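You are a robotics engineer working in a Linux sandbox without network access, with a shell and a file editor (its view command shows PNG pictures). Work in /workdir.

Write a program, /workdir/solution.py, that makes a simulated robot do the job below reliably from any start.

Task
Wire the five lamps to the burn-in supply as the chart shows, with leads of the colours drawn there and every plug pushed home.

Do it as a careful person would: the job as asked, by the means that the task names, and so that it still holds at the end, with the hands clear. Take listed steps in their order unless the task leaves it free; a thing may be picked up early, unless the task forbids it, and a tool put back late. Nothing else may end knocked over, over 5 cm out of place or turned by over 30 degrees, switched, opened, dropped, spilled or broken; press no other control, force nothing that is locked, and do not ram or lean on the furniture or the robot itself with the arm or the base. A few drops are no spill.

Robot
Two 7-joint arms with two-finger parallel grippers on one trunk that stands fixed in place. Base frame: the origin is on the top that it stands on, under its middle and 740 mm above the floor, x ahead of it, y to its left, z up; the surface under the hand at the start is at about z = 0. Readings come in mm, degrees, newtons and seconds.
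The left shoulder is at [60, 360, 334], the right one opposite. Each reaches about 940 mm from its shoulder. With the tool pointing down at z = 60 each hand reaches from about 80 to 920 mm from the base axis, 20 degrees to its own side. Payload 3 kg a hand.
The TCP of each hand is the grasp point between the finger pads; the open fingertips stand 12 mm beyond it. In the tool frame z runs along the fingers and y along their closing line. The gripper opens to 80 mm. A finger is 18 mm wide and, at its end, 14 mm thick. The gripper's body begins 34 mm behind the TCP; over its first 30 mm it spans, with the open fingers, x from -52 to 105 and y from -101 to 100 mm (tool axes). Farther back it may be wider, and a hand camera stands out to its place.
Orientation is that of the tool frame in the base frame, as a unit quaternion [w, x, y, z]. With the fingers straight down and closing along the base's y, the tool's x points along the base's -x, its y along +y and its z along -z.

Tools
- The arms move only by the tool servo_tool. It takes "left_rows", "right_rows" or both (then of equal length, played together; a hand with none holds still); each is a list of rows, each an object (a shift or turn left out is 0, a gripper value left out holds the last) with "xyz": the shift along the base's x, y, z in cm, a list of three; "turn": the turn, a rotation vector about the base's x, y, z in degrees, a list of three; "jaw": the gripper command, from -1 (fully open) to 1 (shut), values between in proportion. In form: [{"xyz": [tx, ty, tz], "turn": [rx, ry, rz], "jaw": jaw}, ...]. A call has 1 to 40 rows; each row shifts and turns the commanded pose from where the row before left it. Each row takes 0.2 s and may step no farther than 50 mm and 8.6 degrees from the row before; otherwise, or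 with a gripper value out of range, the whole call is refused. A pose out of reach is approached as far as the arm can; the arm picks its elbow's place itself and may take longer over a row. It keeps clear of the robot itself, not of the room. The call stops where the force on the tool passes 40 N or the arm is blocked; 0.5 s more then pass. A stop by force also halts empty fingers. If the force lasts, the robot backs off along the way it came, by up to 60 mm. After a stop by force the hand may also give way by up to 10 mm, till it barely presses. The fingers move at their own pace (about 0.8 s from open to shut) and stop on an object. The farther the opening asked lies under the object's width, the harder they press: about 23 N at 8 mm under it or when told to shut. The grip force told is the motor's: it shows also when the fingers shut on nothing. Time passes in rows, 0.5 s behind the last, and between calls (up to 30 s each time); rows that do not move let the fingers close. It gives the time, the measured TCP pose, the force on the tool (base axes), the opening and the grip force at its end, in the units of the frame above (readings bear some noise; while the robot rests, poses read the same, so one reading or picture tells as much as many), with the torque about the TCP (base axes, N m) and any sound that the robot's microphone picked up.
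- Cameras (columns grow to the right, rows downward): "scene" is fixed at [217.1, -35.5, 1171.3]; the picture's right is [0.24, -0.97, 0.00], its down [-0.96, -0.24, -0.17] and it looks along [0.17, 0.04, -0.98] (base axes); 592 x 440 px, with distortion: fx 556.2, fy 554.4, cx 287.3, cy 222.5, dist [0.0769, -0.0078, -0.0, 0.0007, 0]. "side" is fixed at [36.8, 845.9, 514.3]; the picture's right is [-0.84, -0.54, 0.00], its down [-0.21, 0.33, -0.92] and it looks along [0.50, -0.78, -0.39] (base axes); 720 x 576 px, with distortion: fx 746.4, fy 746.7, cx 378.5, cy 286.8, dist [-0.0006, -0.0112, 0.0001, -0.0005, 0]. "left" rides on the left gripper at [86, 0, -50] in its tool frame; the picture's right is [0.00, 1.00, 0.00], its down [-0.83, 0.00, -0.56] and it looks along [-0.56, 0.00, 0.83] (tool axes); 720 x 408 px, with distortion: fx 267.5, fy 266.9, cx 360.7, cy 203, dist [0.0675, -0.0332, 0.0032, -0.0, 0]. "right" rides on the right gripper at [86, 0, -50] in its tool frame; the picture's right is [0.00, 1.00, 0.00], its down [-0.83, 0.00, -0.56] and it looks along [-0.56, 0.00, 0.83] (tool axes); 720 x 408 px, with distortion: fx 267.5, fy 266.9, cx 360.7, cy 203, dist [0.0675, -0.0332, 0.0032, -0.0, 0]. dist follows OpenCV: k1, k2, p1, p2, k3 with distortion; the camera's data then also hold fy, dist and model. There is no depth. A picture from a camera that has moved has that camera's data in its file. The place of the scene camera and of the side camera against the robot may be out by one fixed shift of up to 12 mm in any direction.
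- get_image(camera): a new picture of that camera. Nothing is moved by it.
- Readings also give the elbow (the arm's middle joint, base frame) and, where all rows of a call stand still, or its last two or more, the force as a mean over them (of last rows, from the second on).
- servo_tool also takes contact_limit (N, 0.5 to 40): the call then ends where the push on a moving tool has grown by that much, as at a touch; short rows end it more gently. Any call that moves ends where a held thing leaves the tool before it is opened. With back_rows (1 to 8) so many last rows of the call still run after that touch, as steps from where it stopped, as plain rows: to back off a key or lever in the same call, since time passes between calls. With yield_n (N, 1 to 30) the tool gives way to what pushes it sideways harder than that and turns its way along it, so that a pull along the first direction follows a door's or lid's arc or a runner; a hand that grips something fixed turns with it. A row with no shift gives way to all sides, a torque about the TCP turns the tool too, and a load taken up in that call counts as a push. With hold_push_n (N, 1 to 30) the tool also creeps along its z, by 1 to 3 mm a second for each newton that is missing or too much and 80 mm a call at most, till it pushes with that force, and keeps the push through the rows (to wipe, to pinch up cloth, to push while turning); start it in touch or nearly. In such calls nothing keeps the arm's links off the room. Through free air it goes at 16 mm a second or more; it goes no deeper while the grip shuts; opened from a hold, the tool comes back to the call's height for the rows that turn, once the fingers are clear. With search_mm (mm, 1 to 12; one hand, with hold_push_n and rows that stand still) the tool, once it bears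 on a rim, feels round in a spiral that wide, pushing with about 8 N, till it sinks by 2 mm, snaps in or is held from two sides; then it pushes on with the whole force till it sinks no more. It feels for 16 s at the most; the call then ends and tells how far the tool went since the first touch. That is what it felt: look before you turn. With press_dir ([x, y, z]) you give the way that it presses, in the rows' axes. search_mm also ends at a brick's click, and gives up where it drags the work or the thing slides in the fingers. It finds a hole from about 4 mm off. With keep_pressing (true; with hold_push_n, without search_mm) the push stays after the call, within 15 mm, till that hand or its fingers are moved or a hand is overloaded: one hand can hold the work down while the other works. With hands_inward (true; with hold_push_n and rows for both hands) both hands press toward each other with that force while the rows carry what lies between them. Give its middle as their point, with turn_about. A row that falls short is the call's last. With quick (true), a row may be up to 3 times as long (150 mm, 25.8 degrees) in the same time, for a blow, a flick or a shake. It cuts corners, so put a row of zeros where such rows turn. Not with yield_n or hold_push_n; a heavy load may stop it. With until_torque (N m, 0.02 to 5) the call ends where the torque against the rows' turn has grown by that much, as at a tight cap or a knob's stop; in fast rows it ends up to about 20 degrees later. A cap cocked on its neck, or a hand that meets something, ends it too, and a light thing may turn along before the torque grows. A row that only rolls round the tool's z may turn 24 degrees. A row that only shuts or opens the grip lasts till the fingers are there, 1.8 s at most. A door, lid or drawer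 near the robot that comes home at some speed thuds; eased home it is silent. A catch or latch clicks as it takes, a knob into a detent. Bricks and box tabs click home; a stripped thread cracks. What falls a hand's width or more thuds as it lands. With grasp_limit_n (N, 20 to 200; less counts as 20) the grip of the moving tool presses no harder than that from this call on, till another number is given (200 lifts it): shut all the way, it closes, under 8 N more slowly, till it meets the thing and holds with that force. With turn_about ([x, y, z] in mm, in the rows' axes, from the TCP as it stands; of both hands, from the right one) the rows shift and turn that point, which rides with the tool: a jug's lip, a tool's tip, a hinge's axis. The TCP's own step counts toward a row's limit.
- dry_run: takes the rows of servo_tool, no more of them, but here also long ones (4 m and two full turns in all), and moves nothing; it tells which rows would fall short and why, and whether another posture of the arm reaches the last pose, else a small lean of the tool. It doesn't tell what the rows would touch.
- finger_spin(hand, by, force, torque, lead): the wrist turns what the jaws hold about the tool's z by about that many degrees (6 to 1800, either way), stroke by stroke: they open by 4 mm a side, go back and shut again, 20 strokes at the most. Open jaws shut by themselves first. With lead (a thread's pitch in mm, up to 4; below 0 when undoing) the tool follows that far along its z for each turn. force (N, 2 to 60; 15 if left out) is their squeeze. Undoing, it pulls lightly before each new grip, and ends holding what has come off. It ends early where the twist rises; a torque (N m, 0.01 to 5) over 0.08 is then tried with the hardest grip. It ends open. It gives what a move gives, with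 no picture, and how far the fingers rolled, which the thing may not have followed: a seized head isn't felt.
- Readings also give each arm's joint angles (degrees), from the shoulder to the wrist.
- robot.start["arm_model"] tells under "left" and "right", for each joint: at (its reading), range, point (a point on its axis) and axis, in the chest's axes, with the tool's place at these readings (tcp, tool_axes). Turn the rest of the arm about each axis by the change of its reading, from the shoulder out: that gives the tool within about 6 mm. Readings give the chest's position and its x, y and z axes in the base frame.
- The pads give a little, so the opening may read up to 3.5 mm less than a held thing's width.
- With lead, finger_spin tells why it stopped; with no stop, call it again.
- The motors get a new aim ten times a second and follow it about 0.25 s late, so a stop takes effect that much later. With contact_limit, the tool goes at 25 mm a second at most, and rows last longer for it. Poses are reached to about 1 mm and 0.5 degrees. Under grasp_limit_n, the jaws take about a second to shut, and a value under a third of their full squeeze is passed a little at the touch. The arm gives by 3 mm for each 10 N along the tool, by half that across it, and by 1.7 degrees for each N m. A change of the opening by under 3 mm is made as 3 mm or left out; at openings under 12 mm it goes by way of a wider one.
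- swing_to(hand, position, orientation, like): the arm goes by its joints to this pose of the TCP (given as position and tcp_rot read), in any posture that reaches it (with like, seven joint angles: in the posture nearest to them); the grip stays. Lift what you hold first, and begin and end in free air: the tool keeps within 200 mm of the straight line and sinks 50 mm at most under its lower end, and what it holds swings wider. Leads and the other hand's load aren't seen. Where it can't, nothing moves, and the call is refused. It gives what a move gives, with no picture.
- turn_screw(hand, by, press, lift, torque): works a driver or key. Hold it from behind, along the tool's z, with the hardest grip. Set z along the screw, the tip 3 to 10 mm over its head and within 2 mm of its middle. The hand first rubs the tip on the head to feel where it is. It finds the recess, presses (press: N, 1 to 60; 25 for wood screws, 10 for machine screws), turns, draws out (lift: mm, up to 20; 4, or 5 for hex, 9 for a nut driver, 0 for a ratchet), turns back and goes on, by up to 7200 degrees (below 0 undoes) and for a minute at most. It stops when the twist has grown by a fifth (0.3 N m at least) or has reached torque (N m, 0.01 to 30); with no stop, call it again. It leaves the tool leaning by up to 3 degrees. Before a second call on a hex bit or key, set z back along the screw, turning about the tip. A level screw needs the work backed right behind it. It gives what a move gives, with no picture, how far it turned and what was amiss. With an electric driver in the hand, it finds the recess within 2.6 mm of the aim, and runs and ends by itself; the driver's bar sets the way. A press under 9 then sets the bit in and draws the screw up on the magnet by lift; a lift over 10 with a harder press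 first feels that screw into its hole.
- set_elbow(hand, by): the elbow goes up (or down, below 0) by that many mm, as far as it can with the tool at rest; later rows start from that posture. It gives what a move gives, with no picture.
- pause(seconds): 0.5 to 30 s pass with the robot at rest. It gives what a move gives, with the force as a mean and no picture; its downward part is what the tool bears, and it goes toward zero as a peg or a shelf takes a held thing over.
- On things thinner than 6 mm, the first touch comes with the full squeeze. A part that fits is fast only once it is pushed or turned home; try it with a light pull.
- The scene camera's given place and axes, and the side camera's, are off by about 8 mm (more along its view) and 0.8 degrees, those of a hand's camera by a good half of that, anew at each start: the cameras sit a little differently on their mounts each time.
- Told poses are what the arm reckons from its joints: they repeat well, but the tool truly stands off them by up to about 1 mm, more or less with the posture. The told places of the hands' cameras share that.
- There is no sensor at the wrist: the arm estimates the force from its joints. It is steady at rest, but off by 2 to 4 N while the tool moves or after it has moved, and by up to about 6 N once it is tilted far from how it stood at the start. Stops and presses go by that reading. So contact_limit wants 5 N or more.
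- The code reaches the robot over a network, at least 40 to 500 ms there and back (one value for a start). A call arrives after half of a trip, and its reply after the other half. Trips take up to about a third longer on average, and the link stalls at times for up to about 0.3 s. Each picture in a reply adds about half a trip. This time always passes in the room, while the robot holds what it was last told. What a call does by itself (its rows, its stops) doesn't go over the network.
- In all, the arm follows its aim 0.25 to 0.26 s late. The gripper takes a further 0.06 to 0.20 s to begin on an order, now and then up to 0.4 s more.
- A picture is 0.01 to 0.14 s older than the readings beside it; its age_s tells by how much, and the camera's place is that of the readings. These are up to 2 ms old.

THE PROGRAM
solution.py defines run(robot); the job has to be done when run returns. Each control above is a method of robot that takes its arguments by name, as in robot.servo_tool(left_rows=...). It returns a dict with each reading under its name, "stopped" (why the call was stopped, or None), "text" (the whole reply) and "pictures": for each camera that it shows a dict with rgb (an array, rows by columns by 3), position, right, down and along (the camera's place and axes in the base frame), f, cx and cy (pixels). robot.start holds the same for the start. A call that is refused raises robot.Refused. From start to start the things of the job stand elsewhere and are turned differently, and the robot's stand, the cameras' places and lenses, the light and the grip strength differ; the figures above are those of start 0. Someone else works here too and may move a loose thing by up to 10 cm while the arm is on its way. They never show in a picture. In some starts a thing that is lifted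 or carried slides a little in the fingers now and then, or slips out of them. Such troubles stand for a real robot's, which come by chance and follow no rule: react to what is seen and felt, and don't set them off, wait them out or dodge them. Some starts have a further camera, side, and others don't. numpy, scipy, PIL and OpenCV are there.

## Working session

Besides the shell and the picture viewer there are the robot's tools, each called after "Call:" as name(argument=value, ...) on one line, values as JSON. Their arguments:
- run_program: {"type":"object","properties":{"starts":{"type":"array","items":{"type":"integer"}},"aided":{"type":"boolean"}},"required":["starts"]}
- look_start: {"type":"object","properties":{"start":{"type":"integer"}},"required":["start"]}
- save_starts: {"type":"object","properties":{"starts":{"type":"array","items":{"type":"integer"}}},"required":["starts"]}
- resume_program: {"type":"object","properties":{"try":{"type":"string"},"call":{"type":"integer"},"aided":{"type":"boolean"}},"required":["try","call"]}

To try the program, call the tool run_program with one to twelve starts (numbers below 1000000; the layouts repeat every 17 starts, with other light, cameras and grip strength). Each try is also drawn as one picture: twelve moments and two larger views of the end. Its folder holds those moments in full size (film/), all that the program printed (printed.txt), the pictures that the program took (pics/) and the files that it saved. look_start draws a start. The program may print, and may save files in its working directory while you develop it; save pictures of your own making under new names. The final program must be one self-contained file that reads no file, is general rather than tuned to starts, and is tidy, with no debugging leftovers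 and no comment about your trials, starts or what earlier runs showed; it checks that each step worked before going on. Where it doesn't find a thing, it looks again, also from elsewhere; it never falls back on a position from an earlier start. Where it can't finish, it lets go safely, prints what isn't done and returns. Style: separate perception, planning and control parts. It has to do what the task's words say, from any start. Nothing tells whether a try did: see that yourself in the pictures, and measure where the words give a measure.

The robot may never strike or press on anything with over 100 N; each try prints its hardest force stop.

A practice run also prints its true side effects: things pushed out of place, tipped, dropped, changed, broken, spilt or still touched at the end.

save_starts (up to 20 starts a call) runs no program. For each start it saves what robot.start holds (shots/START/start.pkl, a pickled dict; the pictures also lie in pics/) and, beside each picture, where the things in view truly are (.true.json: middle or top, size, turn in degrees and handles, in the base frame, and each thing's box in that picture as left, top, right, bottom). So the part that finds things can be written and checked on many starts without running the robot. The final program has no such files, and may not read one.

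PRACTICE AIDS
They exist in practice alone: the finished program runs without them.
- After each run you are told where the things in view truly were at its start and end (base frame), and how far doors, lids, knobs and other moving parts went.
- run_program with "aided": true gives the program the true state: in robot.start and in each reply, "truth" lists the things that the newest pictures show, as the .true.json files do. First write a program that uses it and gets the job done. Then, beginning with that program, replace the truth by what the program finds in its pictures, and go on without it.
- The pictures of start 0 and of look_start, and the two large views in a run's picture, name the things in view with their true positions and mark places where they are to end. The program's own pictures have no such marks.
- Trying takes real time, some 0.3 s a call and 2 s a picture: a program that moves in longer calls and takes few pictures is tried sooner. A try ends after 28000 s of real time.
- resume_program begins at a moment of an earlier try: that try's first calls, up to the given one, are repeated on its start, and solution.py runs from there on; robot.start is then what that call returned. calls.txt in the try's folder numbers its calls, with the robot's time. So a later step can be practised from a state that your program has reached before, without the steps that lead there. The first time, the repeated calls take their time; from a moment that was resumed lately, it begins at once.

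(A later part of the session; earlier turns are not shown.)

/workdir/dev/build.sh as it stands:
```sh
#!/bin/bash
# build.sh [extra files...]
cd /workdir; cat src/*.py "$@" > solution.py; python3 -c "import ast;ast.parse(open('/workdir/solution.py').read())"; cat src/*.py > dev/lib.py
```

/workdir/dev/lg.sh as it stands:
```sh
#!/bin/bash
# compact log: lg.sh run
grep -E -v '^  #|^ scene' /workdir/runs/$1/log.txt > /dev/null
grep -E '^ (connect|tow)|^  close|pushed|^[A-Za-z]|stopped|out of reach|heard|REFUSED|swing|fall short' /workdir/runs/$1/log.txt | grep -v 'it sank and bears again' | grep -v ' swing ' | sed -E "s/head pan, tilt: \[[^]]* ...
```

```bash
cd /workdir; cat src/40_job.py
```

```text
class GiveUp(Exception):
    """The job cannot go on."""


class Job:
    """Runs the work: look, take a plug, push it home, check, and so on till all ten are in."""

    def __init__(self, robot):
        self.arms = Arms(robot)
        self.plan = None
        self.last_hand = "left"
        self.jammed = None          # the lead whose plug has just failed to go home in the supply
        self.doubts = {}            # the ends that were not seen to be home at the last look, with their gaps
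        self.redone = []            # the ends that were pulled out again because pressing did not bring them home
        self.pressed = Counter()    # how often each end was pressed again since it went in

    def view_from(self, hand, pose):
        self.arms.travel(hand, pose, opening=80)
        return self.arms.look(hand)

    def study(self):
        """Find and read the chart, find the supply, and fit both cameras to it."""
        chart, wiring = self.study_chart()
        supply, supplies = self.find_supply(), {}
        for hand in HANDS:
            self.arms.mounts[hand], supplies[hand] = self.calibrate(hand, supply)
            self.last_hand = hand
        self.plan = Planner(supplies, chart, wiring)

    def study_chart(self):
        for pose in (pose_at(400, 340, 380, 0, -22), pose_at(330, 250, 400, 0, -15), pose_at(450, 450, 380, 0, -22),
                     pose_at(380, 0, 400, 0, -22), pose_at(330, -200, 400, -20, -22)):
            view = self.view_from("left", pose)
            chart = find_chart(view)
            wiring = chart and read_chart(view, chart)
            if wiring:
                return chart, wiring
        raise GiveUp("the chart could not be read")

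    def find_supply(self):
        for pose in (pose_at(430, 0, 380, 0, 15), pose_at(430, -150, 400, 0, 10), pose_at(520, 150, 420, 0, 10)):
            supply = find_supply(self.view_from("left", pose))
            if supply:
                return supply
        raise GiveUp("the supply was not found")

    def calibrate(self, hand, supply):
        """Picture the sockets from several sides. Gives the camera's mount and the supply's frame for this hand."""
        pictures, side = [], SIDE[hand]
        self.arms.travel(hand, Pose(supply.world([-50, -40 * side, TRAVEL_HEIGHT]), supply.yaw), opening=80)
        for views in (((-50, 0, 175, 0, -15), (-40, 70, 150, -35, -10), (-55, 0, 90, 0, 0), (-50, -60, 150, 10, -10)),
                      ((-70, -30, 120, 0, -10), (-30, -90, 170, 20, -5), (-40, 20, 140, -20, 0))):
            for x, y, z, yaw, pitch in views:
                pose = Pose(supply.world([x, y * side, z]), supply.yaw + yaw * side, pitch)
                while reach_margin(hand, pose) < 15:
                    pose = pose.shifted(-10 * side * supply.axes[:, 1])
                self.arms.move(hand, pose)
                pictures.append(self.arms.look(hand).picture)
            result = calibrate(pictures, supply)
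            if result:
                return result
        raise GiveUp("the supply's sockets were not found")

    def survey(self, wide=False):
        """Map the table in front of the supply and on both sides of it."""
        maps = []
        for hand in (self.last_hand, other(self.last_hand)):
            maps += [TableMap(self.view_from(hand, pose), low, high, 1.5, self.plan.solids())
                     for pose, low, high in self.plan.lookouts(hand, not maps, wide)]
            self.arms.park(hand)
        return Scene(maps, self.plan.supply)

    def close_look(self, hold, exact):
        """The hold as it shows from the hand's present place, or None."""
        hand, place = hold.hand, self.arms.aim[hold.hand].xyz
        table = TableMap(self.arms.look(hand), place - 120, place + 120, 0.8, self.plan.solids(),
                         PLUG_RADIUS if hold.plug else CABLE_RADIUS)
        scene = Scene([table], self.plan.supply)
        if not hold.plug:
            return self.plan.pinch(scene, hold.colour, hand, hold.place, hold.yaw, hold.pose.pitch)
        plug = min(scene.plugs_of(hold.colour), key=lambda plug: np.linalg.norm(plug.xyz - hold.place), default=None)
        return plug and self.plan.grasp(scene, plug, hand, exact)

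    def aim_at(self, hold, exact):
        """Hover over a hold and look at it again from close by. Gives the hold as it is seen now, or None.

        A lead that has eluded the hand more than once is pulled out of its tangle by a poor hold too.
        """
        arms, hand = self.arms, hold.hand
        bold = not exact and self.plan.elusive(hold.colour)
        worst = max(hold.cost, FAIR_GRASP) + 1 if exact else WORST_GRASP
        if not arms.travel(hand, hold.pose.at_height(LOOK_HEIGHT), opening=80):
            return None
        for _ in range(3):
            hover, seen = arms.aim[hand], self.close_look(hold, exact)
            if not seen or abs(seen.pose.yaw - hover.yaw) > 60:
                return hold if bold else None
            if seen.cost > worst and not bold:
                return None
            hold = seen._replace(ahead=hold.ahead)
            if np.linalg.norm((hold.pose.xyz - hover.xyz)[:2]) < 30 and abs(hold.pose.yaw - hover.yaw) < 15:
                return hold
            if not arms.move(hand, hold.pose.at_height(LOOK_HEIGHT)):
                return None
        return None

    def touch_down(self, hand, pose):
        """Go down to a pose gently, and stay just short of what the fingers meet on the way."""
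        self.arms.move(hand, pose.shifted(6.5 * UP), contact_limit=8)
        if not self.arms.move(hand, pose, contact_limit=6, stride=0.5):
            self.arms.move(hand, self.arms.aim[hand].shifted(1.2 * UP))

    def shut_on(self, hold):
        """Lower the fingers round a hold and shut them; for a cable, which may arch, also higher up.

        Tells whether they hold what they should.
        """
        arms, hand = self.arms, hold.hand
        if arms.move(hand, hold.pose.shifted(65 * UP), hold.pose.shifted(18 * UP), opening=hold.opening, stride=25):
            self.touch_down(hand, hold.pose if hold.plug else hold.pose.shifted(-3.5 * UP))
            arms.shut(hand)
        for _ in range(3):
            if not hold.plug and arms.opening(hand) < CABLE_WIDTHS[0]:
                arms.move(hand, opening=hold.opening, rest=3)
                arms.move(hand, arms.aim[hand].shifted(16 * UP))
                arms.shut(hand)
        return self.holds(hold) and arms.opening(hand) < (PLUG_WIDTHS if hold.plug else CABLE_WIDTHS)[1]

    def holds(self, hold):
        """Whether the plug or the cable is still between the fingers."""
        return self.arms.opening(hold.hand) > (PLUG_WIDTHS if hold.plug else CABLE_WIDTHS)[0]

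    def let_go(self, hand, opening=GRASP_OPENING):
        """Leave what a hand holds on the table."""
        self.arms.move(hand, opening=opening, rest=4)
        self.arms.move(hand, self.arms.aim[hand].shifted(60 * UP), stride=20)
        self.arms.shed(hand)

    def back_off(self, hand):
        """Leave a plug in its socket."""
        self.arms.move(hand, opening=GRASP_OPENING, rest=4)
        clear = self.arms.aim[hand].shifted(-15 * heading(self.arms.aim[hand].yaw))
        self.arms.move(hand, clear, clear.shifted(60 * UP), stride=20)

    def take(self, hold, exact):
        """Take a loose plug or a cable. Gives the hold as taken, or None."""
        self.last_hand = hold.hand
        seen = self.aim_at(hold, exact)
        if seen and self.shut_on(seen):
            return seen
        if seen:
            self.let_go(hold.hand)
        self.plan.failures.append(hold)
        return None

    def take_seated(self, hold):
        """Take hold of a plug in its socket. Tells whether that worked."""
        self.last_hand = hold.hand
        return self.arms.travel(hold.hand, hold.pose.shifted(65 * UP), opening=hold.opening) and self.shut_on(hold)

    def carry(self, hold, poses):
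        """Carry a hold through the poses, gently in case the lead is caught. Tells whether it got there.

        At the end of a high stretch the elbow is raised, or it would stay in the arm's way on the way down.
        """
        self.plan.on_top = hold.colour
        top = max((count for count, pose in enumerate(poses, 1) if pose.xyz[2] > TRAVEL_HEIGHT), default=len(poses))
        if top < len(poses):
            if not self.carry(hold, poses[:top]):
                return False
            self.arms.raise_elbow(hold.hand)
            poses = poses[top:]
        return self.holds(hold) and self.arms.move(hold.hand, *poses, contact_limit=SNAG_FORCE) and self.holds(hold)

    def lay(self, hold, way):
        """Carry a hold along a way that ends on the table, and leave it there. Tells whether it got there.

        A cable, or a plug that has slid down to its tail, is let go while it still hangs: pressed down,
        it springs up and hooks onto a finger.
        """
        if not way:
            return False
        if not self.holds(hold):
            hold = hold._replace(plug=None)
        end = way[-1].shifted((18 if hold.plug else max(CABLE_DROP, 0.7 * abs(hold.ahead))) * UP)
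        if not self.carry(hold, [*(pose for pose in way[:-1] if pose.xyz[2] > end.xyz[2]), end]):
            return False
        if hold.plug:
            self.touch_down(hold.hand, way[-1])
        self.let_go(hold.hand, opening=GRASP_OPENING if hold.plug else 80)
        return True

    def release(self, hand):
        """Lower whatever a hand still holds till it rests on something, and let go."""
        opening = self.arms.opening(hand)
        if CABLE_WIDTHS[0] < opening < GRASP_OPENING - 8:
            height = GRASP_HEIGHT + (CABLE_DROP if opening < CABLE_WIDTHS[1] else 5)
            self.arms.move(hand, self.arms.aim[hand].at_height(height), contact_limit=8)
        self.let_go(hand)

    def put_back(self, hold, way):
        """Bring a lead that is caught back along its way, and press home the plug that it has tugged at."""
        tugged = "force" in (self.arms.state["stopped"] or "")
        self.plan.failures.append(hold)
        if not self.lay(hold, retraced([hold.pose, *way], self.arms.position(hold.hand))):
            self.release(hold.hand)
        if tugged and (hold.colour, "supply") in self.plan.plugged:
            self.reseat((hold.colour, "supply"))

    def way_down(self, scene, hold):
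        """The best way along which the arm can lay down what it holds; empty if there is none."""
        layings = self.plan.layings(hold, self.arms.aim[hold.hand], self.plan.landings(scene, hold.colour))
        for _, landing, way in islice(layings, 24):
            if self.arms.can(hold.hand, *way):
                self.plan.used_spots.append((hold.colour, landing.xyz))
                return way
        return []

    def set_aside(self, scene, hold):
        """Lay a plug that is held before its socket on the table. Where it is caught, try to put it in instead."""
        start, way = self.arms.aim[hold.hand], self.way_down(scene, hold)
        if not self.lay(hold, way):
            self.plan.failures.append(hold)
            back = retraced([start, *way], self.arms.position(hold.hand))
            if not (self.carry(hold, back) and self.plug_in(hold)):
                self.release(hold.hand)

    def move_lead(self, scene, hold):
        """Lay a lead out afresh, so that a plug of it can be grasped."""
        taken = self.take(hold, exact=False)
        if taken:
            way = self.way_down(scene, taken)
            if not self.lay(taken, way):
                self.put_back(taken, way)

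    def rock(self, hand, seat, snaps):
        """Press a plug that jams in its socket's mouth, and tilt it up and down about that till it snaps in."""
        arms, axis = self.arms, heading(seat.yaw)
        mouth = seat.xyz + (PLUG_FRONT + GRASP_BEHIND) * axis - (GRASP_HEIGHT - PLUG_RADIUS) * UP
        for pitch in (0, -7, -14, -21, 0, 7):
            if arms.heard["snap"] == snaps:
                start = arms.aim[hand]
                swing = start._replace(pitch=pitch).axes @ start.axes.T
                tilted = Pose(mouth + swing @ (start.xyz - mouth), start.yaw, pitch)
                arms.press(hand, axis, PUSH_FORCE, tilted, spin=1.5, rest=4)

    def regrip(self, hand, seat):
        """Take a plug that has snapped in anew, and press it fully home: it may sit askew in the fingers.

        The way back is gone twice: the first time takes up what the arm has given under the push.
        """
        axis = heading(seat.yaw)
        self.arms.move(hand, opening=GRASP_OPENING - 6, rest=2)
        for _ in range(2):
            self.arms.move(hand, seat.shifted(-5 * axis), stride=5)
        self.arms.shut(hand)
        if self.arms.opening(hand) > PLUG_WIDTHS[0]:
            self.arms.press(hand, axis, PUSH_FORCE, rest=6)

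    def push_home(self, hold):
        """Feel the held plug into its socket. Tells whether it snapped in."""
        arms, hand = self.arms, hold.hand
        seat = self.plan.seat(hand, hold.colour)
        axis, snaps = heading(seat.yaw), arms.heard["snap"]

        def short():
            return (seat.xyz - arms.position(hand)) @ axis

        for up in (0, 5, -4):
            if not self.carry(hold, [seat.shifted(up * UP - STAND_OFF * axis)]):
                return False
            arms.move(hand, seat.shifted(up * UP - (PIN + 4) * axis), stride=2, contact_limit=6)
            arms.press(hand, axis, PUSH_FORCE - 2, rest=3, search_mm=5)
            if arms.state["stopped"] or short() < 7.5:
                self.rock(hand, seat, snaps)
            if arms.heard["snap"] > snaps:
                self.regrip(hand, seat)
                return True
            slid = short() < 4
            arms.move(hand, arms.aim[hand].shifted((short() - STAND_OFF) * axis), stride=10)
            if slid:
                break
        return False

    def plug_in(self, hold):
        """Push the held plug home and leave it there. Tells whether that worked."""
        end = (hold.colour, self.plan.next_row(hold.colour))
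        if not self.push_home(hold):
            self.jammed = hold.colour if end[1] == "supply" else None
            return False
        self.jammed = None
        self.plan.plugged[end] = hold.hand
        self.pressed[end] = 0
        self.back_off(hold.hand)
        return True

    def connect(self, scene, hold, spot):
        """Take a plug, bring it to its socket and push it home."""
        taken = self.take(hold, exact=True)
        if not taken:
            return
        if spot is not None:
            self.plan.used_spots.append((hold.colour, spot))
        way = self.plan.carry_way(taken, spot)
        if not self.carry(taken, way):
            self.put_back(taken, way)
        elif self.plug_in(taken):
            self.plan.stuck = []
        else:
            self.set_aside(scene, taken)

    def park_anew(self, scene, hold):
        """Lift a lead by the plug that is held before its socket, and lay its other plug elsewhere.

        Tells whether the hand is then back before the socket.
        """
        for _, spot in self.plan.parking(scene, hold):
            way = self.plan.carry_way(hold, spot)
            if self.arms.can(hold.hand, *way):
                self.plan.used_spots.append((hold.colour, spot))
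                return self.carry(hold, way) or self.carry(
                    hold, retraced([hold.pose, *way], self.arms.position(hold.hand)))
        return False

    def unplug(self, scene, end):
        """Pull a plug out. A lead that is stuck is laid out afresh and plugged in again; any other is set aside."""
        hold, pops = self.plan.seated_hold(*end, [self.plan.plugged[end]]), self.arms.heard["pop"]
        if self.take_seated(hold):
            hold = hold._replace(pose=hold.pose.shifted(-STAND_OFF * heading(hold.yaw)))
            self.arms.move(hold.hand, hold.pose, stride=5)
            self.arms.heard["pop"] = pops
            del self.plan.plugged[end]
            afresh = hold.colour in self.plan.stuck and end[1] == "supply" and self.park_anew(scene, hold)
            if afresh and self.plug_in(hold):
                self.plan.stuck = []
            else:
                self.set_aside(scene, hold._replace(pose=hold.pose.at_height(GRASP_HEIGHT)))
        else:
            self.plan.failures.append(hold)
            self.leave_socket(hold, end)

    def clear_socket(self, scene):
        """Take down a finished lead that hangs before the socket where a plug jammed. Tells whether there was one."""
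        jammed, self.jammed = self.jammed, None
        lead = jammed and self.plan.overhang(scene, jammed)
        if lead:
            self.plan.overhangs.append((lead, jammed))
            self.unplug(scene, (lead, "lamp"))
        return bool(lead)

    def leave_socket(self, hold, end):
        """Take the hand away from a socket, noting whether its fingers had found it empty."""
        down = self.arms.position(hold.hand)[2] < hold.pose.xyz[2] + 3
        if down and self.arms.opening(hold.hand) < PLUG_WIDTHS[0]:
            del self.plan.plugged[end]
        self.back_off(hold.hand)

    def reseat(self, end):
        """Feel whether a plug is still in its socket, and press it home."""
        hold = self.plan.seated_hold(*end)
        if self.take_seated(hold):
            self.arms.press(hold.hand, heading(hold.yaw), PUSH_FORCE, rest=6)
        self.leave_socket(hold, end)

    def doubtful(self):
        """The supply's plugs that are not seen to be home, each with its gap, or with 0 where that doesn't show.

        They are looked at from many sides, past the cables.
        """
        plan, maps = self.plan, []
        hand = plan.inspector()
        supply, (first, *rest) = plan.supplies[hand], plan.inspection(hand)
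        self.arms.travel(hand, first, opening=80)
        for pose in (first, *rest):
            self.arms.move(hand, pose)
            maps.append(socket_map(self.arms.look(hand), supply))
        self.last_hand = hand
        gaps = {end: stand_out(maps, supply, plan.socket(*end), end[0]) for end in plan.plugged if end[1] == "supply"}
        usual = np.median([0.0, *(gap for gap in gaps.values() if gap is not None)])
        return {end: 0.0 if gap is None else gap - usual
                for end, gap in gaps.items() if gap is None or gap > usual + HOME_GAP}

    def inspect(self):
        """Check the plugs, as a tug can ease them out without a sound. Tells whether all ten are home.

        The supply's plugs lie among the cables, so only doubtful ones are pressed again, twice at the most.
        One that still stands far out has a cable pinched behind it, and is pulled out to be put in anew.
        """
        self.arms.heard["pop"] = 0
        self.doubts = self.doubtful()
        for end, gap in self.doubts.items():
            if gap > PINCH_GAP and self.pressed[end] and end not in self.redone:
                self.redone.append(end)
                self.unplug(self.survey(), end)
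                self.jammed = None if end in self.plan.plugged else end[0]
                return False
        loose = [end for end, gap in self.doubts.items() if self.pressed[end] < (2 if gap else 1)]
        self.pressed.update(loose)
        for end in loose + [end for end in self.plan.plugged if end[1] == "lamp"]:
            self.reseat(end)
        return not (loose or self.plan.undone() or self.arms.heard["pop"])

    def attempt(self, scene, leads, worst):
        """Do the most promising task on these leads that the arm can. Tells whether there was one."""
        for _, hold, way, connects, spot in islice(self.plan.tasks(scene, leads, worst), 60):
            if self.arms.can(hold.hand, *self.arms.way_to(hold.hand, hold.pose), *way):
                if connects:
                    self.connect(scene, hold, spot)
                else:
                    self.move_lead(scene, hold)
                return True
        return False

    def step(self):
        """Look at the table and do something for the leads that are due; else free them; else try any lead anew."""
        plan = self.plan
        for wide, worst in ((False, FAIR_GRASP), (True, WORST_GRASP)):
            scene = self.survey(wide)
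            if self.clear_socket(scene) or self.attempt(scene, plan.wanted(any_lead=wide), worst):
                return
        end, plan.stuck = plan.to_unplug(scene), plan.wanted()
        if end:
            self.unplug(scene, end)
            return
        plan.stuck, plan.failures = [], plan.failures[-1:]
        if not self.attempt(scene, plan.undone(), WORST_GRASP):
            raise GiveUp("no way was found to take the remaining leads")

    def work(self):
        self.study()
        for _ in range(MOST_STEPS):
            if self.plan.undone() and not self.arms.heard["pop"]:
                self.step()
            elif self.inspect():
                return
        raise GiveUp("too many attempts failed")

    def withdraw(self):
        """Put down what is still held and take both hands clear."""
        for hand in (self.last_hand, other(self.last_hand)):
            if self.arms.opening(hand) < GRASP_OPENING - 8:
                self.release(hand)
            self.arms.park(hand)


def run(robot):
    job = Job(robot)
    try:
        job.work()
        if job.doubts:
            print("Pressed, but not seen to be home in the supply:", *(colour for colour, _ in job.doubts))
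    except (GiveUp, robot.Refused) as trouble:
        print(f"Not done: {trouble}. Leads not known to be wired:", *(job.plan.undone() if job.plan else COLOURS))
    job.withdraw()
```

```bash
cd /workdir; dev/build.sh; cmp solution.py dev/final_rev14.py && echo same; ls -d */057_start287 2>/dev/null; D=$(ls -d */057_start287); ls $D; wc -l $D/calls.txt; sed -n 600,660p $D/calls.txt | cut -c1-260
```

```text
same
runs/057_start287
calls.txt
film
film.png
pics
printed.txt
solution.py
1202 runs/057_start287/calls.txt
600 1728.9 s servo_tool
601 1729.0 s dry_run
602 1736.7 s servo_tool
603 1738.7 s servo_tool
604 1740.0 s servo_tool
605 1741.8 s servo_tool
606 1741.9 s dry_run
607 1749.2 s servo_tool
608 1752.8 s servo_tool
609 1752.9 s get_image
610 1756.6 s servo_tool
611 1756.6 s get_image
612 1759.1 s swing_to
613 1764.4 s servo_tool
614 1764.5 s get_image
615 1767.1 s swing_to
616 1768.0 s dry_run
617 1773.1 s servo_tool
618 1773.2 s get_image
619 1774.9 s servo_tool
620 1776.2 s servo_tool
621 1778.8 s servo_tool
622 1779.7 s servo_tool
623 1781.9 s servo_tool
624 1782.0 s dry_run
625 1789.7 s servo_tool
626 1791.7 s servo_tool
627 1793.0 s servo_tool
628 1794.8 s servo_tool
629 1794.8 s dry_run
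630 1802.2 s servo_tool
631 1805.6 s servo_tool
632 1805.6 s get_image
633 1809.3 s servo_tool
634 1809.4 s get_image
635 1811.8 s swing_to
636 1817.2 s servo_tool
637 1817.2 s get_image
638 1820.4 s swing_to
639 1821.5 s dry_run
640 1826.7 s servo_tool
641 1826.8 s get_image
642 1828.4 s servo_tool
643 1829.8 s servo_tool
644 1832.5 s servo_tool
645 1833.5 s servo_tool
646 1835.8 s servo_tool
647 1835.9 s dry_run
648 1843.9 s servo_tool
649 1846.0 s servo_tool
650 1847.4 s servo_tool
651 1849.2 s servo_tool
652 1849.2 s dry_run
653 1856.5 s servo_tool
654 1859.9 s servo_tool
655 1860.0 s get_image
656 1863.7 s servo_tool
657 1863.7 s get_image
658 1866.1 s swing_to
659 1872.2 s servo_tool
660 1872.3 s get_image
```

```bash
cd /workdir; cat dev/t78.py; echo ------; cat dev/mkres2.py; echo ------; cat dev/x_go.py; echo ------; cat dev/t76.py; echo -----; cat dev/debug.py
```

```text
# front surveys + close looks of a plain run
from t76 import *
run=sys.argv[1]
P,ch,w,m,s=state(run); sup=s['left']
calls=[l.split() for l in open(f'/workdir/runs/{run}/calls.txt')]; G_=[c for c in calls if c[3]=='get_image']
print(len(P),len(G_))
groups=[]
for p,c in zip(P[10:],G_[10:]):
    pos=np.array(p['position']); p['call']=int(c[0]); p['t']=c[1]
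    loc=sup.local(pos)
    if pos[2]>380:
        if abs(loc[1])<20 and loc[0]<-100: groups.append([[p],[]])
        elif groups: groups[-1][0].append(p)
    elif groups: groups[-1][1].append(p)
print(len(groups),[(k,g[0][0]['call'],len(g[1])) for k,g in enumerate(groups)])
st=2.2; xs=np.arange(600,70,-st); ys=np.arange(360,-600,-st); G=grid([0,0,5],heading(0),heading(90),xs,ys); px=lambda p:(int((360-p[1])/st),int((600-p[0])/st)); ims=[]
for k,(shots,close) in [(k,groups[k]) for k in map(int,sys.argv[2].split(","))]:
    im=np.zeros(G.shape,np.float32); best=np.full(G.shape[:2],1e9)
    for p in shots[:3] if len(shots)<5 else [shots[0],shots[1],shots[4]]:
        v=View(p); d=np.linalg.norm((G-v.position)[...,:2]*[.5,1],axis=-1); d[~(v.shows(G)&(v.project(G)[...,1]<v.finger_row))]=1e9
        c=v.sample(G); c*=np.array([170,160,135])/np.median(c[d<1e8],axis=0); im[d<best]=c[d<best]; best=np.minimum(best,d)
    im=np.clip(im,0,255).astype(np.uint8)
    for p in close[:3]:
        told=np.array([p['right'],p['down'],p['along']]).T; tcp=np.array(p['position'])+told@np.array([0,43.4,89.7]); cv2.circle(im,px(tcp),8,(255,255,0),1)
    cv2.putText(im,f"{k} #{shots[0]['call']} n{len(shots)} {close[0]['cam'] if close else ''}",(4,14),0,.5,(0,255,255),1); ims.append(im)
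save('a.png',tile(ims,4))
------
# mkres2.py RUN : state of a plain run with all ten in
from t76 import *
P,ch,w,m,s=state(sys.argv[1]); f=lambda F:(float(F.origin[0]),float(F.origin[1]),float(F.yaw))
out={0:({h:m[h].tolist() for h in HANDS},{h:f(s[h]) for h in HANDS},f(ch),w,{(c,r):'right' for c in COLOURS for r in SOCKETS})}
t=open('x_state.py').read().split('\n'); t=[f'_STATES = {out!r}' if l.startswith('_STATES') else l for l in t]; open('x_state.py','w').write('\n'.join(t))
------


def run(robot):
    job = resumed(robot); job.study = lambda: None
    try:
        job.work()
    except (GiveUp, robot.Refused) as trouble:
        print(f"Not done: {trouble}.", job.plan.undone())
    job.withdraw()
------
from t75 import *
def state(run):
    P=[p for p in pics(run) if not p['name'].startswith('000')]
    v=View(P[0]); ch=find_chart(v); w=read_chart(v,ch); sup=find_supply(View(P[1])); m={};s={}
    m['left'],s['left']=calibrate(P[2:6],sup); m['right'],s['right']=calibrate(P[6:10],sup)
    return P,ch,w,m,s
def lamps(S,mount,sup):
    ims=[]
    for i in range(5):
        so=SOCKETS['lamp'][i]
        v=min((View(p,mount) for p in S),key=lambda v:abs(sup.local(v.position)[1]-so[1]))
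        G=sup.world(so+grid([0,0,0],heading(0),heading(90),np.arange(12,-38,-.25),np.arange(15,-15,-.25)))
        im=np.clip(v.sample(G),0,255).astype(np.uint8); im[48,::3]=255; im[48+112,::3]=255; ims.append(im)
    return np.hstack(ims)
if __name__=='__main__':
    rows=[]
    for run in sys.argv[1:]:
        P,ch,w,m,s=state(run); h=P[-1]['cam']; im=lamps(P[-7:],m[h],s[h]); cv2.putText(im,run[-3:],(2,195),0,.5,(255,255,0),1); rows.append(im)
    save('a.png',tile(rows,2))
-----

# ---------------- development hooks ----------------
import pickle as _pickle, time as _time, traceback as _tb
_LOG = []
import builtins as _b
_F = []
def print(*a, **k):
    if not _F: _F.append(open('log.txt', 'w'))
    _b.print(*a, file=_F[0], flush=True)
    if a and not str(a[0]).startswith(' '): _b.print(*a)
class _Spy:
    def __init__(s, robot):
        s._r = robot; s.start = robot.start; s.Refused = robot.Refused; s.n = 0; s.last = robot.start
    def __getattr__(s, name):
        f = getattr(s._r, name)
        def call(**kw):
            s.n += 1
            try:
                r = f(**kw)
            except s.Refused as e:
                print(f'  #{s.n} {name} REFUSED {e}'); raise
            if name == 'get_image':
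                cam = kw['camera']; p = dict(r['pictures'][cam])
                p['png'] = cv2.imencode('.png', p.pop('rgb'))[1]
                _LOG.append(dict(n=s.n, cam=cam, pic=p, truth=r.get('truth'), state={k: v for k, v in s.last.items() if k.startswith(('left', 'right'))}, tag=_TAG[0], by='/'.join([f.name for f in _tb.extract_stack() if f.name != 'g'][-5:-2])))
                print(f'  #{s.n} image {cam} shot{len(_LOG)-1}')
            elif name == 'dry_run':
                print(f'  #{s.n} dry', r['text'][:170].replace('\n', ' | '))
            else:
                s.last = r
                if r['stopped'] and r['stopped'] not in _SEEN: _SEEN.add(r['stopped']); print('  STOPPED', repr(r['stopped']))
                h = kw.get('hand') or ('left' if 'left_rows' in kw else 'right')
                ex = [l for l in r['text'].split('\n') if not l.startswith(('left_', 'right_', 'chest', 'clock', 'truth', 'left joints', 'right joints'))]
                print(f"  #{s.n} {name[:5]} {h[0]} t={r['clock']:.0f} p={r[h+'_position']} F={r[h+'_contact_force']} w={r[h+'_gripper_width']} j={[round(j) for j in r[h+'_joint angles']]}", *ex)
            return r
        return call
_TAG = [""]; _SEEN = set()
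np.set_printoptions(precision=1, suppress=True, legacy="1.25")
_run = run
def run(robot):
    t = _time.time()
    try:
        _run(_Spy(robot))
    finally:
        _pickle.dump(_LOG, open('shots.pkl', 'wb'))
        print('real time', round(_time.time() - t), 'cpu', round(_time.process_time()))

def _wrap(cls, name, before=None, after=None):
    f = getattr(cls, name)
    def g(self, *a, **k):
        if before: before(self, *a, **k)
        r = f(self, *a, **k)
        if after: after(self, r, *a, **k)
        return r
    setattr(cls, name, g)
_SN = [0, 0]
def _pushed(s, r, hold):
    seat = s.plan.seat(hold.hand, hold.colour)
    print("   pushed", hold.colour, hold.hand, np.round(Frame(*seat.xyz[:2], seat.yaw).local(s.arms.position(hold.hand)) - seat.xyz[2] * UP, 1), int(r))
    if not r: print("FAILED push", hold.colour)
def _scene(s, scene, wide=False):
    print(" scene", [(p.colour, *np.round(p.xyz[:2]).tolist(), round(p.yaw), round(p.score, 2), len(scene.cable_of(p))) for p in scene.plugs])
_wrap(Job, "close_look", after=lambda s, r, *a: print("  close", r))
_wrap(Job, "take", after=lambda s, r, hold, exact: r or print("MISSED", hold.colour))
_wrap(Job, "way_down", after=lambda s, r, *a: print(" landing", r and r[-1]))
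_wrap(Job, "lay", after=lambda s, r, hold, way: r or print("FAILED lay", hold.colour))
_wrap(Job, "put_back", before=lambda s, hold, way: print("PUTBACK", hold.colour, s.arms.state["stopped"]))
_wrap(Job, "move_lead", before=lambda s, scene, hold: print(" tow", hold))
_wrap(Job, "connect", before=lambda s, scene, hold, spot: print(" connect", hold, s.plan.next_row(hold.colour), spot))
_wrap(Job, "unplug", before=lambda s, scene, end: print("UNPLUG", end))
_wrap(Planner, "overhang", after=lambda s, r, scene, colour: print("OVERHANG", colour, r))
_wrap(Job, "reseat", before=lambda s, end: print(" reseat", end))
_wrap(Job, "regrip", before=lambda s, *a: print(" regrip"))
_wrap(Job, "push_home", after=_pushed)
_wrap(Job, "survey", after=_scene)
_wrap(Job, "step", before=lambda s: _SN.__setitem__(0, _SN[0] + 1))
_wrap(Job, "inspect", before=lambda s: print("inspect", s.arms.heard["pop"]))
_wrap(Job, "inspect", after=lambda s, r: r and print("done in", _SN[0], "clock", round(s.arms.state["clock"])))
_stand_out = stand_out
def stand_out(maps, supply, socket, colour):
    r = _stand_out(maps, supply, socket, colour); _GAPS.append((colour, r and round(r, 1))); return r
_GAPS = []
_wrap(Job, "doubtful", after=lambda s, r: (print("gaps", *[f"{c}:{g}" for c, g in _GAPS]), _GAPS.clear()))
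```

```bash
cd /workdir; cat src/00_head.py src/14_scene.py src/30_arms.py
```

```text
"""Wire the five lamps to the burn-in supply as the chart shows.

The chart is read and the supply is located with the hands' cameras. Then, over and over, the table is mapped, a plug
is chosen, grasped after a second look from close by, and pressed into its socket till it is heard to snap in.
A lead whose plugs cannot be grasped is first laid out afresh. At the end all ten plugs are checked.

Lengths are in mm, angles in degrees and forces in newtons, in the robot's base frame unless said otherwise.
"""
import re
from collections import Counter, namedtuple
from contextlib import suppress
from heapq import merge
from itertools import chain, islice, product

import cv2
import numpy as np
from scipy.ndimage import map_coordinates, maximum_filter1d
from scipy.optimize import least_squares, minimize
from scipy.spatial import ConvexHull, cKDTree
from scipy.spatial.transform import Rotation

UP, NOWHERE = np.array([0.0, 0.0, 1.0]), np.zeros((0, 3))

# The robot.
HANDS = ("left", "right")
SIDE = {"left": 1, "right": -1}
SHOULDER, WRIST = np.array([60.0, 360.0, 334.0]), 210.0
FINGERS_DOWN = np.diag([-1.0, 1.0, -1.0])
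FINGERTIP_FROM_CAMERA = np.array([0.0, 28.0, 94.0])

# The supply and its lamps, in its own frame: from the foot of its front face's middle, x into the face.
SOCKET_PITCH, SOCKET_RADIUS = 65.0, 7.0
SOCKETS = {
    "supply": np.array([[0.0, SOCKET_PITCH * (2 - i), 40.0] for i in range(5)]),
    "lamp": np.array([[80.0, SOCKET_PITCH * (2 - i), 98.0] for i in range(5)]),
}
LENS_X, LENS_Z, LENS_RADIUS = 109.0, 132.0, 19.0
TABLE_HALF_WIDTH, TABLE_BEHIND_SUPPLY = 740.0, 275.0

# The chart: its lean, the pitch of its columns, and how far up its face the lamps' tiles and the lines' ends are.
CHART_LEAN, CHART_PITCH, CHART_TILES = np.radians(28.0), 66.7, 229.0
CHART_STUBS = {"lamp": 191.0, "supply": 86.0}

# The leads. Hues and saturations are relative to the background; a plug's lengths count from its body's middle.
COLOURS = ("red", "orange", "green", "blue", "black")
HUES = np.array([0.0, -28.0, -145.0, 103.0])
EDGE_SATURATIONS = (0.55, 0.6, 0.36, 0.63)
PLUG_RADIUS, PLUG_FRONT, PLUG_BACK, PLUG_END, PIN = 7.0, 14.0, 12.0, 24.0, 10.0
CABLE_LENGTH, CABLE_RADIUS, SHADOW_WIDTH, TRACE_STEP = 400.0, 2.0, 6.0, 6.0

# Holds: how the fingers are set, what they read with a plug or a cable between them, and what a hold may cost.
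GRASP_OPENING, GRASP_HEIGHT, GRASP_BEHIND = 28.0, 14.5, 2.0
PINCH_PITCHES = (0.0, -15.0, 18.0, 32.0)
PLUG_WIDTHS, CABLE_WIDTHS = (12.0, 14.9), (0.7, 4.4)
FAIR_GRASP, WORST_GRASP, MOVING_COST = 4.0, 6.5, 2.0

# Ways: their heights, and their distances from things, from the other arm's shoulder and from the supply.
LOOK_HEIGHT, TOW_HEIGHT, INSPECTION_HEIGHT, OVER_LAMPS, TRAVEL_HEIGHT = 110.0, 110.0, 160.0, 180.0, 320.0
HANG_HEIGHT, HANG_BEHIND, HOIST = 440.0, 55.0, 140.0
CABLE_DROP, CABLE_RECOIL = 88.0, 42.0
CLEARANCE, STAND_OFF = 4.0, 26.0
LOW_BERTH, HIGH_BERTH, SUPPLY_BERTH = 275.0, 330.0, (-40.0, 200.0)

# Pushes, and how far a plug stands out at the most when it is home, and at the least with a cable pinched behind it.
SNAG_FORCE, PUSH_FORCE = 12.0, 22.0
HOME_GAP, PINCH_GAP = 0.8, 2.0
MOST_STEPS = 60


# ----------------------------------------------------------------------------------------------------------------------
# Geometry
# ----------------------------------------------------------------------------------------------------------------------


def other(hand):
    return HANDS[1 - HANDS.index(hand)]


def turn(axis, degrees):
    """The matrix of a turn about "y" or "z"."""
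    c, s = np.cos(np.radians(degrees)), np.sin(np.radians(degrees))
    return np.array([[c, -s, 0], [s, c, 0], [0, 0, 1]] if axis == "z" else [[c, 0, s], [0, 1, 0], [-s, 0, c]])


def heading(yaw):
    return np.array([np.cos(np.radians(yaw)), np.sin(np.radians(yaw)), 0.0])


def bearing(vector):
    return float(np.degrees(np.arctan2(vector[1], vector[0])))


def wrap(degrees):
    return (degrees + 180.0) % 360.0 - 180.0


class Frame:
    """A frame standing on the table: an origin and a turn about the vertical."""

    def __init__(self, x, y, yaw):
        self.origin, self.yaw = np.array([x, y, 0.0]), yaw
        self.axes = turn("z", yaw)

    def world(self, points):
        return np.asarray(points, float) @ self.axes.T + self.origin

    def local(self, points):
        return (np.asarray(points, float) - self.origin) @ self.axes


class Pose(namedtuple("Pose", "xyz yaw pitch", defaults=(0.0, 0.0))):
    """A hand's pose. With no yaw and pitch, the fingers point down and close along y."""

    @property
    def axes(self):
        return turn("z", self.yaw) @ turn("y", self.pitch) @ FINGERS_DOWN

    def shifted(self, shift):
        return self._replace(xyz=np.asarray(self.xyz, float) + shift)

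    def at_height(self, z):
        return self._replace(xyz=np.array([self.xyz[0], self.xyz[1], z]))


def pose_at(x, y, z, yaw=0.0, pitch=0.0):
    return Pose(np.array([x, y, z], float), yaw, pitch)


def lattice(xs, ys, zs):
    return np.array(list(product(xs, ys, zs)), float)


def box(low, high):
    return lattice(*zip(low, high))


def line(start, end, pitch=12.0):
    return np.linspace(start, end, int(np.linalg.norm(end - start) / pitch) + 2)


def grid(origin, u_axis, v_axis, u_values, v_values):
    """Points of a plane; rows run along u, columns along v."""
    return (np.asarray(origin, float) + np.asarray(u_values)[:, None, None] * u_axis
            + np.asarray(v_values)[None, :, None] * v_axis)


def thinned(points, cell=2.0):
    """One of the points for each cell of the table."""
    return points[np.unique(np.round(points[:, :2] / cell), axis=0, return_index=True)[1]]


class Solid:
    """A convex obstacle."""

    def __init__(self, corners):
        planes = np.unique(ConvexHull(corners).equations.round(5), axis=0).astype(np.float32)
        self.normals, self.offsets = planes[:, :3], planes[:, 3]

    def clearance(self, points):
        return (np.asarray(points, np.float32) @ self.normals.T + self.offsets).max(axis=-1)

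    def hides(self, eye, points, margin):
        """Which of the points lie behind the solid, or in it, as seen from the eye."""
        enter, leave = np.zeros(points.shape[:-1]), np.ones(points.shape[:-1])
        for normal, offset in zip(self.normals, self.offsets - margin):
            near, far = eye @ normal + offset, points @ normal + offset
            crossing = near / np.where(far == near, 1e-9, near - far)
            if near > 0:
                enter = np.maximum(enter, np.where(far < near, crossing, 2.0))
            else:
                leave = np.minimum(leave, np.where(far > near, crossing, 1.0))
        return enter <= leave


def supply_solids(supply):
    parts = [((0, -173, 0), (171, 173, 69)), ((79, -161, 69), (141, 161, 135)),
             ((17, -199, 0), (45, 199, 12)), ((125, -199, 0), (153, 199, 12))]
    return [Solid(supply.world(box(*part))) for part in parts]


def on_chart(along, up):
    """A point of the chart's face, in the chart's frame."""
    along, up = np.broadcast_arrays(along, up)
    return np.stack([up * np.sin(CHART_LEAN), along, up * np.cos(CHART_LEAN)], -1)


def chart_solid(chart):
    sides = np.array([-178.0, 246.0])
    foot, top = on_chart(sides, 0.0), on_chart(sides, 303.0)
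    return Solid(chart.world(np.vstack([foot, top, foot + [195, 0, 0]])))


WORK_AREA = Solid(box((-20, -640, 0), (640, 640, 100)))
ROBOT_SOLIDS = [Solid(box((-90, -70, 0), (70, 70, 600)))] + [
    Solid(box((-100, 360 * side - 105, 0), (140, 360 * side + 100, 400))) for side in (1, -1)]


def on_open_table(supply, points, margin=0.0):
    """Which of the points lie on the table, short of what is stored along its back."""
    x, y, _ = supply.local(points).T
    return (x < TABLE_BEHIND_SUPPLY) & (np.abs(y) < TABLE_HALF_WIDTH - margin)


class Scene:
    """The loose plugs and the cables that some maps show together."""

    def __init__(self, maps, supply):
        self.maps, self.plugs = maps, []
        for plug in sorted((plug for table in maps for colour in COLOURS for plug in table.plugs(colour)),
                           key=lambda plug: -plug.score):
            known = any(old.colour == plug.colour and np.linalg.norm(old.xyz - plug.xyz) <= 12 for old in self.plugs)
            if not known and on_open_table(supply, plug.xyz):
                self.plugs.append(plug)
        self.marks = {}
        for colour in COLOURS:
            marks = thinned(np.vstack([table.marks(colour) for table in maps]))
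            self.marks[colour] = marks[on_open_table(supply, marks)]
        coloured = cKDTree(np.vstack([self.marks[colour] for colour in COLOURS[:-1]]))
        x, y, _ = supply.local(self.marks["black"]).T
        power_cord = (x > 165) & (y > -450) & (y < 150)
        shadow = coloured.query(self.marks["black"])[0] <= SHADOW_WIDTH
        self.marks["black"] = self.marks["black"][~(power_cord | shadow)]

    def plugs_of(self, colour):
        return [plug for plug in self.plugs if plug.colour == colour][:2]

    def others(self, colour):
        """The marks of all leads but this one."""
        return np.vstack([self.marks[other] for other in COLOURS if other != colour])

    def other_plugs(self, colour):
        """The places of the other leads' plugs, ready for asking how far off they lie."""
        return cKDTree(np.vstack([NOWHERE] + [plug.xyz for plug in self.plugs if plug.colour != colour]))

    def tree(self, colours):
        """The marks of some leads, ready for asking how far off they lie."""
        return cKDTree(np.vstack([NOWHERE] + [self.marks[colour] for colour in colours]))

    def touches(self, colour, others, gap):
        """Whether a lead comes within a gap of some others."""
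        return bool(np.sum(self.tree(others).query(self.marks[colour])[0] < gap) > 3)

    def seen(self, points):
        """Which of the points show in some map."""
        return np.max([table.values(table.seen.astype(np.float32), points) for table in self.maps], axis=0) > 0.5

    def strength(self, colour, points):
        return np.max([table.values(table.soft[colour], points) for table in self.maps], axis=0)

    def trace(self, colour, start, yaw):
        """Points along a cable, TRACE_STEP apart, followed straight on through crossings."""
        bends, ahead = np.arange(-36.0, 37.0, 4.0), np.arange(2.0, 25.0, 2.0)
        weights = np.exp(-ahead / 12) / np.exp(-ahead / 12).sum()
        path = [np.asarray(start, float)]
        while len(path) < CABLE_LENGTH / TRACE_STEP:
            ways = np.array([heading(yaw + bend) for bend in bends])
            support = self.strength(colour, path[-1] + ways[:, None] * ahead[:, None]) @ weights
            best = (support * (1 - (bends / 70) ** 2)).argmax()
            if support[best] < 0.1:
                break
            yaw += bends[best]
            path.append(path[-1] + TRACE_STEP * ways[best])

    def cable_of(self, plug):
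        return self.trace(plug.colour, plug.xyz - PLUG_END * heading(plug.yaw), plug.yaw + 180)

    def piece(self, colour, near):
        """The middle and bearing of the cable where it passes a place, and how unlike a line it is there; or None."""
        marks = self.marks[colour]
        gaps = np.linalg.norm((marks - near)[:, :2], axis=1)
        if not len(marks) or gaps.min() > 25:
            return None
        piece = marks[np.linalg.norm(marks - marks[gaps.argmin()], axis=1) < 12]
        if len(piece) < 8:
            return None
        spread, axes = np.linalg.eigh(np.cov(piece[:, :2].T))
        return piece.mean(axis=0), bearing(axes[:, 1]), spread[0] / spread[1]

    def length_to_plug(self, colour, start, yaw):
        """How far it is along a cable to the middle of a plug; infinite where none shows."""
        path = self.trace(colour, start, yaw)
        thick = np.max([table.values(table.thick[colour], path) for table in self.maps], axis=0) > 0.74
        return thick.argmax() * TRACE_STEP + PLUG_RADIUS if thick.any() else np.inf


# ----------------------------------------------------------------------------------------------------------------------
# Control
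# ----------------------------------------------------------------------------------------------------------------------


class Arms:
    """Moves the hands, keeps their commanded poses and takes their pictures."""

    def __init__(self, robot):
        self.robot = robot
        self.state = robot.start
        self.mounts = {hand: np.zeros(6) for hand in HANDS}
        self.aim, self.aim_axes = {}, {}
        self.heard = Counter()
        for hand in HANDS:
            self.adopt(hand)

    def position(self, hand):
        return np.array(self.state[hand + "_position"], float)

    def axes(self, hand):
        w, x, y, z = self.state[hand + "_tcp_rot"]
        return Rotation.from_quat([x, y, z, w]).as_matrix()

    def opening(self, hand):
        return self.state[hand + "_gripper_width"]

    def force(self, hand):
        return np.linalg.norm(self.state[hand + "_contact_force"])

    def adopt(self, hand):
        """Take the measured pose as the commanded one."""
        axes = self.axes(hand)
        yaw, pitch, _ = Rotation.from_matrix(axes @ FINGERS_DOWN).as_euler("ZYX", degrees=True)
        self.aim[hand] = wound(hand, Pose(self.position(hand), yaw, pitch))
        self.aim_axes[hand] = axes

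    def note(self, reply):
        """Keep a reply's readings, and count the plugs that were heard to snap in or pop out."""
        self.state = reply
        for report in reply["text"].splitlines():
            if report.startswith("heard"):
                self.heard.update(re.findall("snap|pop", report))

    def steps(self, hand, poses, stride, spin):
        """Rows through the poses, each with the pose at which it ends."""
        start, axes, steps = self.aim[hand], self.aim_axes[hand], []
        for goal in poses:
            shift = np.asarray(goal.xyz, float) - start.xyz
            yaw, pitch = goal.yaw - start.yaw, goal.pitch - start.pitch
            count = int(np.ceil(max(np.linalg.norm(shift) / stride, np.hypot(yaw, pitch) / spin, 1e-6)))
            for part in np.arange(1, count + 1) / count:
                pose = Pose(start.xyz + part * shift, start.yaw + part * yaw, start.pitch + part * pitch)
                rotation = Rotation.from_matrix(pose.axes @ axes.T).as_rotvec(degrees=True)
                rows = int(np.linalg.norm(rotation) / (spin + 0.5)) + 1
                row = {"xyz": (shift / count / rows / 10).tolist(), "turn": (rotation / rows).tolist()}
                steps += [(row, pose)] * rows
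                axes = pose.axes
            start = goal
        return steps

    def reaches(self, hand, rows):
        """Whether the arm could go through the rows. Ways too long to be tried out pass."""
        try:
            return "fall short" not in self.robot.dry_run(**{hand + "_rows": rows})["text"]
        except self.robot.Refused:
            return True

    def can(self, hand, *poses):
        """Whether the arm could go through the poses from where it is."""
        return self.reaches(hand, [row for row, _ in self.steps(hand, poses, 150.0, 32.0)[:40]])

    def move(self, hand, *poses, opening=None, stride=40.0, spin=8.0, rest=1, **options):
        """Go through the poses. Tells whether the hand got there without being stopped."""
        steps = self.steps(hand, poses, stride, spin)
        steps += [({"xyz": [0, 0, 0]}, poses[-1] if poses else self.aim[hand])] * rest
        jaw = {} if opening is None else {"jaw": 1 - opening / 40.0}
        for first in range(0, len(steps), 40):
            batch = steps[first:first + 40]
            self.note(self.robot.servo_tool(**{hand + "_rows": [{**row, **jaw} for row, _ in batch]}, **options))
            goal, text = batch[-1][1], self.state["text"]
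            if self.state["stopped"] or "out of reach" in text or "is now the measured" in text:
                self.adopt(hand)
                return False
            self.aim[hand], self.aim_axes[hand] = goal, goal.axes
        if np.linalg.norm(self.position(hand) - self.aim[hand].xyz) > 3 and self.force(hand) < 5:
            self.adopt(hand)
        return True

    def shut(self, hand):
        """Shut the fingers, in small steps at a plug's width so that they don't strike one that cannot give way."""
        widths = [width for width in (21.0, 17.5, 14.0) if width < self.opening(hand) - 3] + [0.0] * 4
        self.note(self.robot.servo_tool(**{hand + "_rows": [{"jaw": 1 - width / 40.0} for width in widths]}))
        if self.state["stopped"]:
            self.adopt(hand)

    def press(self, hand, direction, force, *poses, **options):
        """Push with a force along a direction, while going through the poses."""
        self.move(hand, *poses, hold_push_n=force, press_dir=direction.tolist(), **options)
        self.adopt(hand)

    def shed(self, hand):
        """Raise the open hand upright and roll it to both sides, so that a cable lying over a finger slides off."""
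        self.move(hand, *ascent(hand, self.aim[hand]._replace(pitch=0.0), TRAVEL_HEIGHT + 20), opening=80)
        rolls = [8.0] * 6 + [0.0] * 4 + [-8.0] * 12 + [0.0] * 4 + [8.0] * 6
        rows = [{"turn": (roll * heading(self.aim[hand].yaw)).tolist()} for roll in rolls]
        if self.reaches(hand, rows):
            self.note(self.robot.servo_tool(**{hand + "_rows": rows}))
            self.adopt(hand)

    def way_to(self, hand, goal):
        """Poses that lead up, over everything on the table and down to a goal."""
        start, goal = self.aim[hand], wound(hand, goal)
        up, down = (ascent(hand, pose, max(pose.xyz[2], TRAVEL_HEIGHT)) for pose in (start, goal))
        return [*up, *arc(hand, up[-1], down[-1]), *down[-2::-1], goal]

    def travel(self, hand, goal, opening=None):
        """Take an empty hand to a pose; from a fresh posture if it falls short."""
        self.park(other(hand))
        if self.move(hand, *self.way_to(hand, goal), opening=opening):
            return True
        self.park(hand)
        return self.move(hand, *self.way_to(hand, goal), opening=opening)

    def park(self, hand):
        """Swing an arm out to its own side, elbow up."""
        side = SIDE[hand]
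        place = Pose(np.array([170.0, 770.0 * side, 560.0]), 30.0 * side)
        if np.linalg.norm(self.aim[hand].xyz - place.xyz) < 10:
            return
        if self.aim[hand].xyz[2] < TRAVEL_HEIGHT + 10:
            self.move(hand, *ascent(hand, self.aim[hand], TRAVEL_HEIGHT + 20))
        x, y, z, w = Rotation.from_matrix(place.axes).as_quat()
        try:
            self.note(self.robot.swing_to(hand=hand, position=place.xyz.tolist(), orientation=[w, x, y, z],
                                          like=[-75, -25, 0, 110, 0, 95, -45]))
            self.adopt(hand)
        except self.robot.Refused:
            self.move(hand, *self.way_to(hand, place))

    def raise_elbow(self, hand):
        with suppress(self.robot.Refused):
            self.note(self.robot.set_elbow(hand=hand, by=300))

    def look(self, hand):
        picture = self.robot.get_image(camera=hand)["pictures"][hand]
        return View(picture, self.mounts[hand])
```

```bash
cd /workdir/dev; cat t75.py | head -30; cat x_state.py | cut -c1-400; ls ../runs/057_start287/pics | sed -n '1,12p'; ls ../runs/057_start287/pics | wc -l; cat lq.sh
```

```text
from lib import *; from shots import *; import json,glob,sys
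def pics(run):
    out=[]
    for f in sorted(glob.glob(f'/workdir/runs/{run}/pics/*.json')):
        d=json.load(open(f)); d['rgb']=cv2.imread(f[:-4]+'png')[...,::-1].copy(); d['cam']=f.split('_')[-1][:-5]; d['name']=f.split('/')[-1]; out.append(d)
    return out
if __name__=='__main__':
    P=pics(sys.argv[1]); print([p['name'] for p in P[:14]], P[0].keys())


_STATES = {0: ({'left': [0.8095478550920091, -1.82924238201253, -5.326199177927989, -0.1824439516516765, -0.46850764904548575, 0.058280142926063414], 'right': [2.857574957283102, 1.3650610392220046, 2.479678461564181, -0.15083002678175067, -0.2557242330166497, 0.2639160496460909]}, {'left': (381.225363569831, -0.3889443307505074, 0.09832874036314238), 'right': (380.2570745406377, 0.712504216647533
def resumed(robot):
    mounts, sups, chart, wiring, plugged = _STATES[min(_STATES, key=lambda t: abs(t - robot.start["clock"]))]
    job = Job(robot)
    job.arms.mounts = {h: np.array(m) for h, m in mounts.items()}
    job.plan = Planner({h: Frame(*s) for h, s in sups.items()}, Frame(*chart), wiring)
    job.plan.plugged = dict(plugged)
    job.last_hand = min(HANDS, key=lambda h: abs(job.arms.position(h)[1]))
    return job
000_left.json
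000_left.png
000_right.json
000_right.png
000_scene.json
000_scene.png
000_side.json
000_side.png
004_left.json
004_left.png
006_left.json
006_left.png
424
#!/bin/bash
/workdir/dev/lg.sh $1 ${2:-150} | grep -v "^ close '" | grep -v 'set_e\|heard: snap\|pushed again\|p=\[[^]]*, 1[0-9]\.[0-9]\] .*changed by\|^ #.* dry ' | sed -E 's/ j=\[[^]]*\]//; s/stopped in row [0-9]+ \([a-z ]*\): //; s/\(\[/[/g; s/\]\)/]/g' | awk '/^ (connect|tow)|^UNPLUG/{n++} {print}'
```

```bash
cd /workdir/dev; sed -i "s|for f in sorted(glob.glob(f'/workdir/runs/{run}/pics/\*.json')):|for f in sorted(glob.glob(f'/workdir/runs/{run}/pics/*.json'),key=lambda f:int(f.split('/')[-1].split('_')[0])):|" t75.py; python3 t78.py 057_start287 4,8,10,12,14,16,18,19,20,30,40,41,42,43,44,45
```

```text
208 208
47 [(0, 27, 1), (1, 55, 1), (2, 81, 1), (3, 109, 1), (4, 138, 1), (5, 164, 1), (6, 193, 1), (7, 217, 1), (8, 244, 1), (9, 270, 1), (10, 282, 1), (11, 308, 1), (12, 319, 1), (13, 342, 1), (14, 365, 0), (15, 373, 1), (16, 404, 1), (17, 427, 1), (18, 449, 1), (19, 472, 1), (20, 495, 1), (21, 518, 1), (22, 541, 1), (23, 564, 1), (24, 586, 1), (25, 609, 1), (26, 632, 1), (27, 655, 1), (28, 678, 1), (29, 701, 1), (30, 724, 1), (31, 747, 1), (32, 770, 1), (33, 793, 1), (34, 816, 1), (35, 838, 1), (36, 861, 1), (37, 884, 1), (38, 907, 1), (39, 930, 1), (40, 953, 1), (41, 979, 1), (42, 1003, 1), (43, 1032, 1), (44, 1060, 1), (45, 1087, 1), (46, 1110, 8)]
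```

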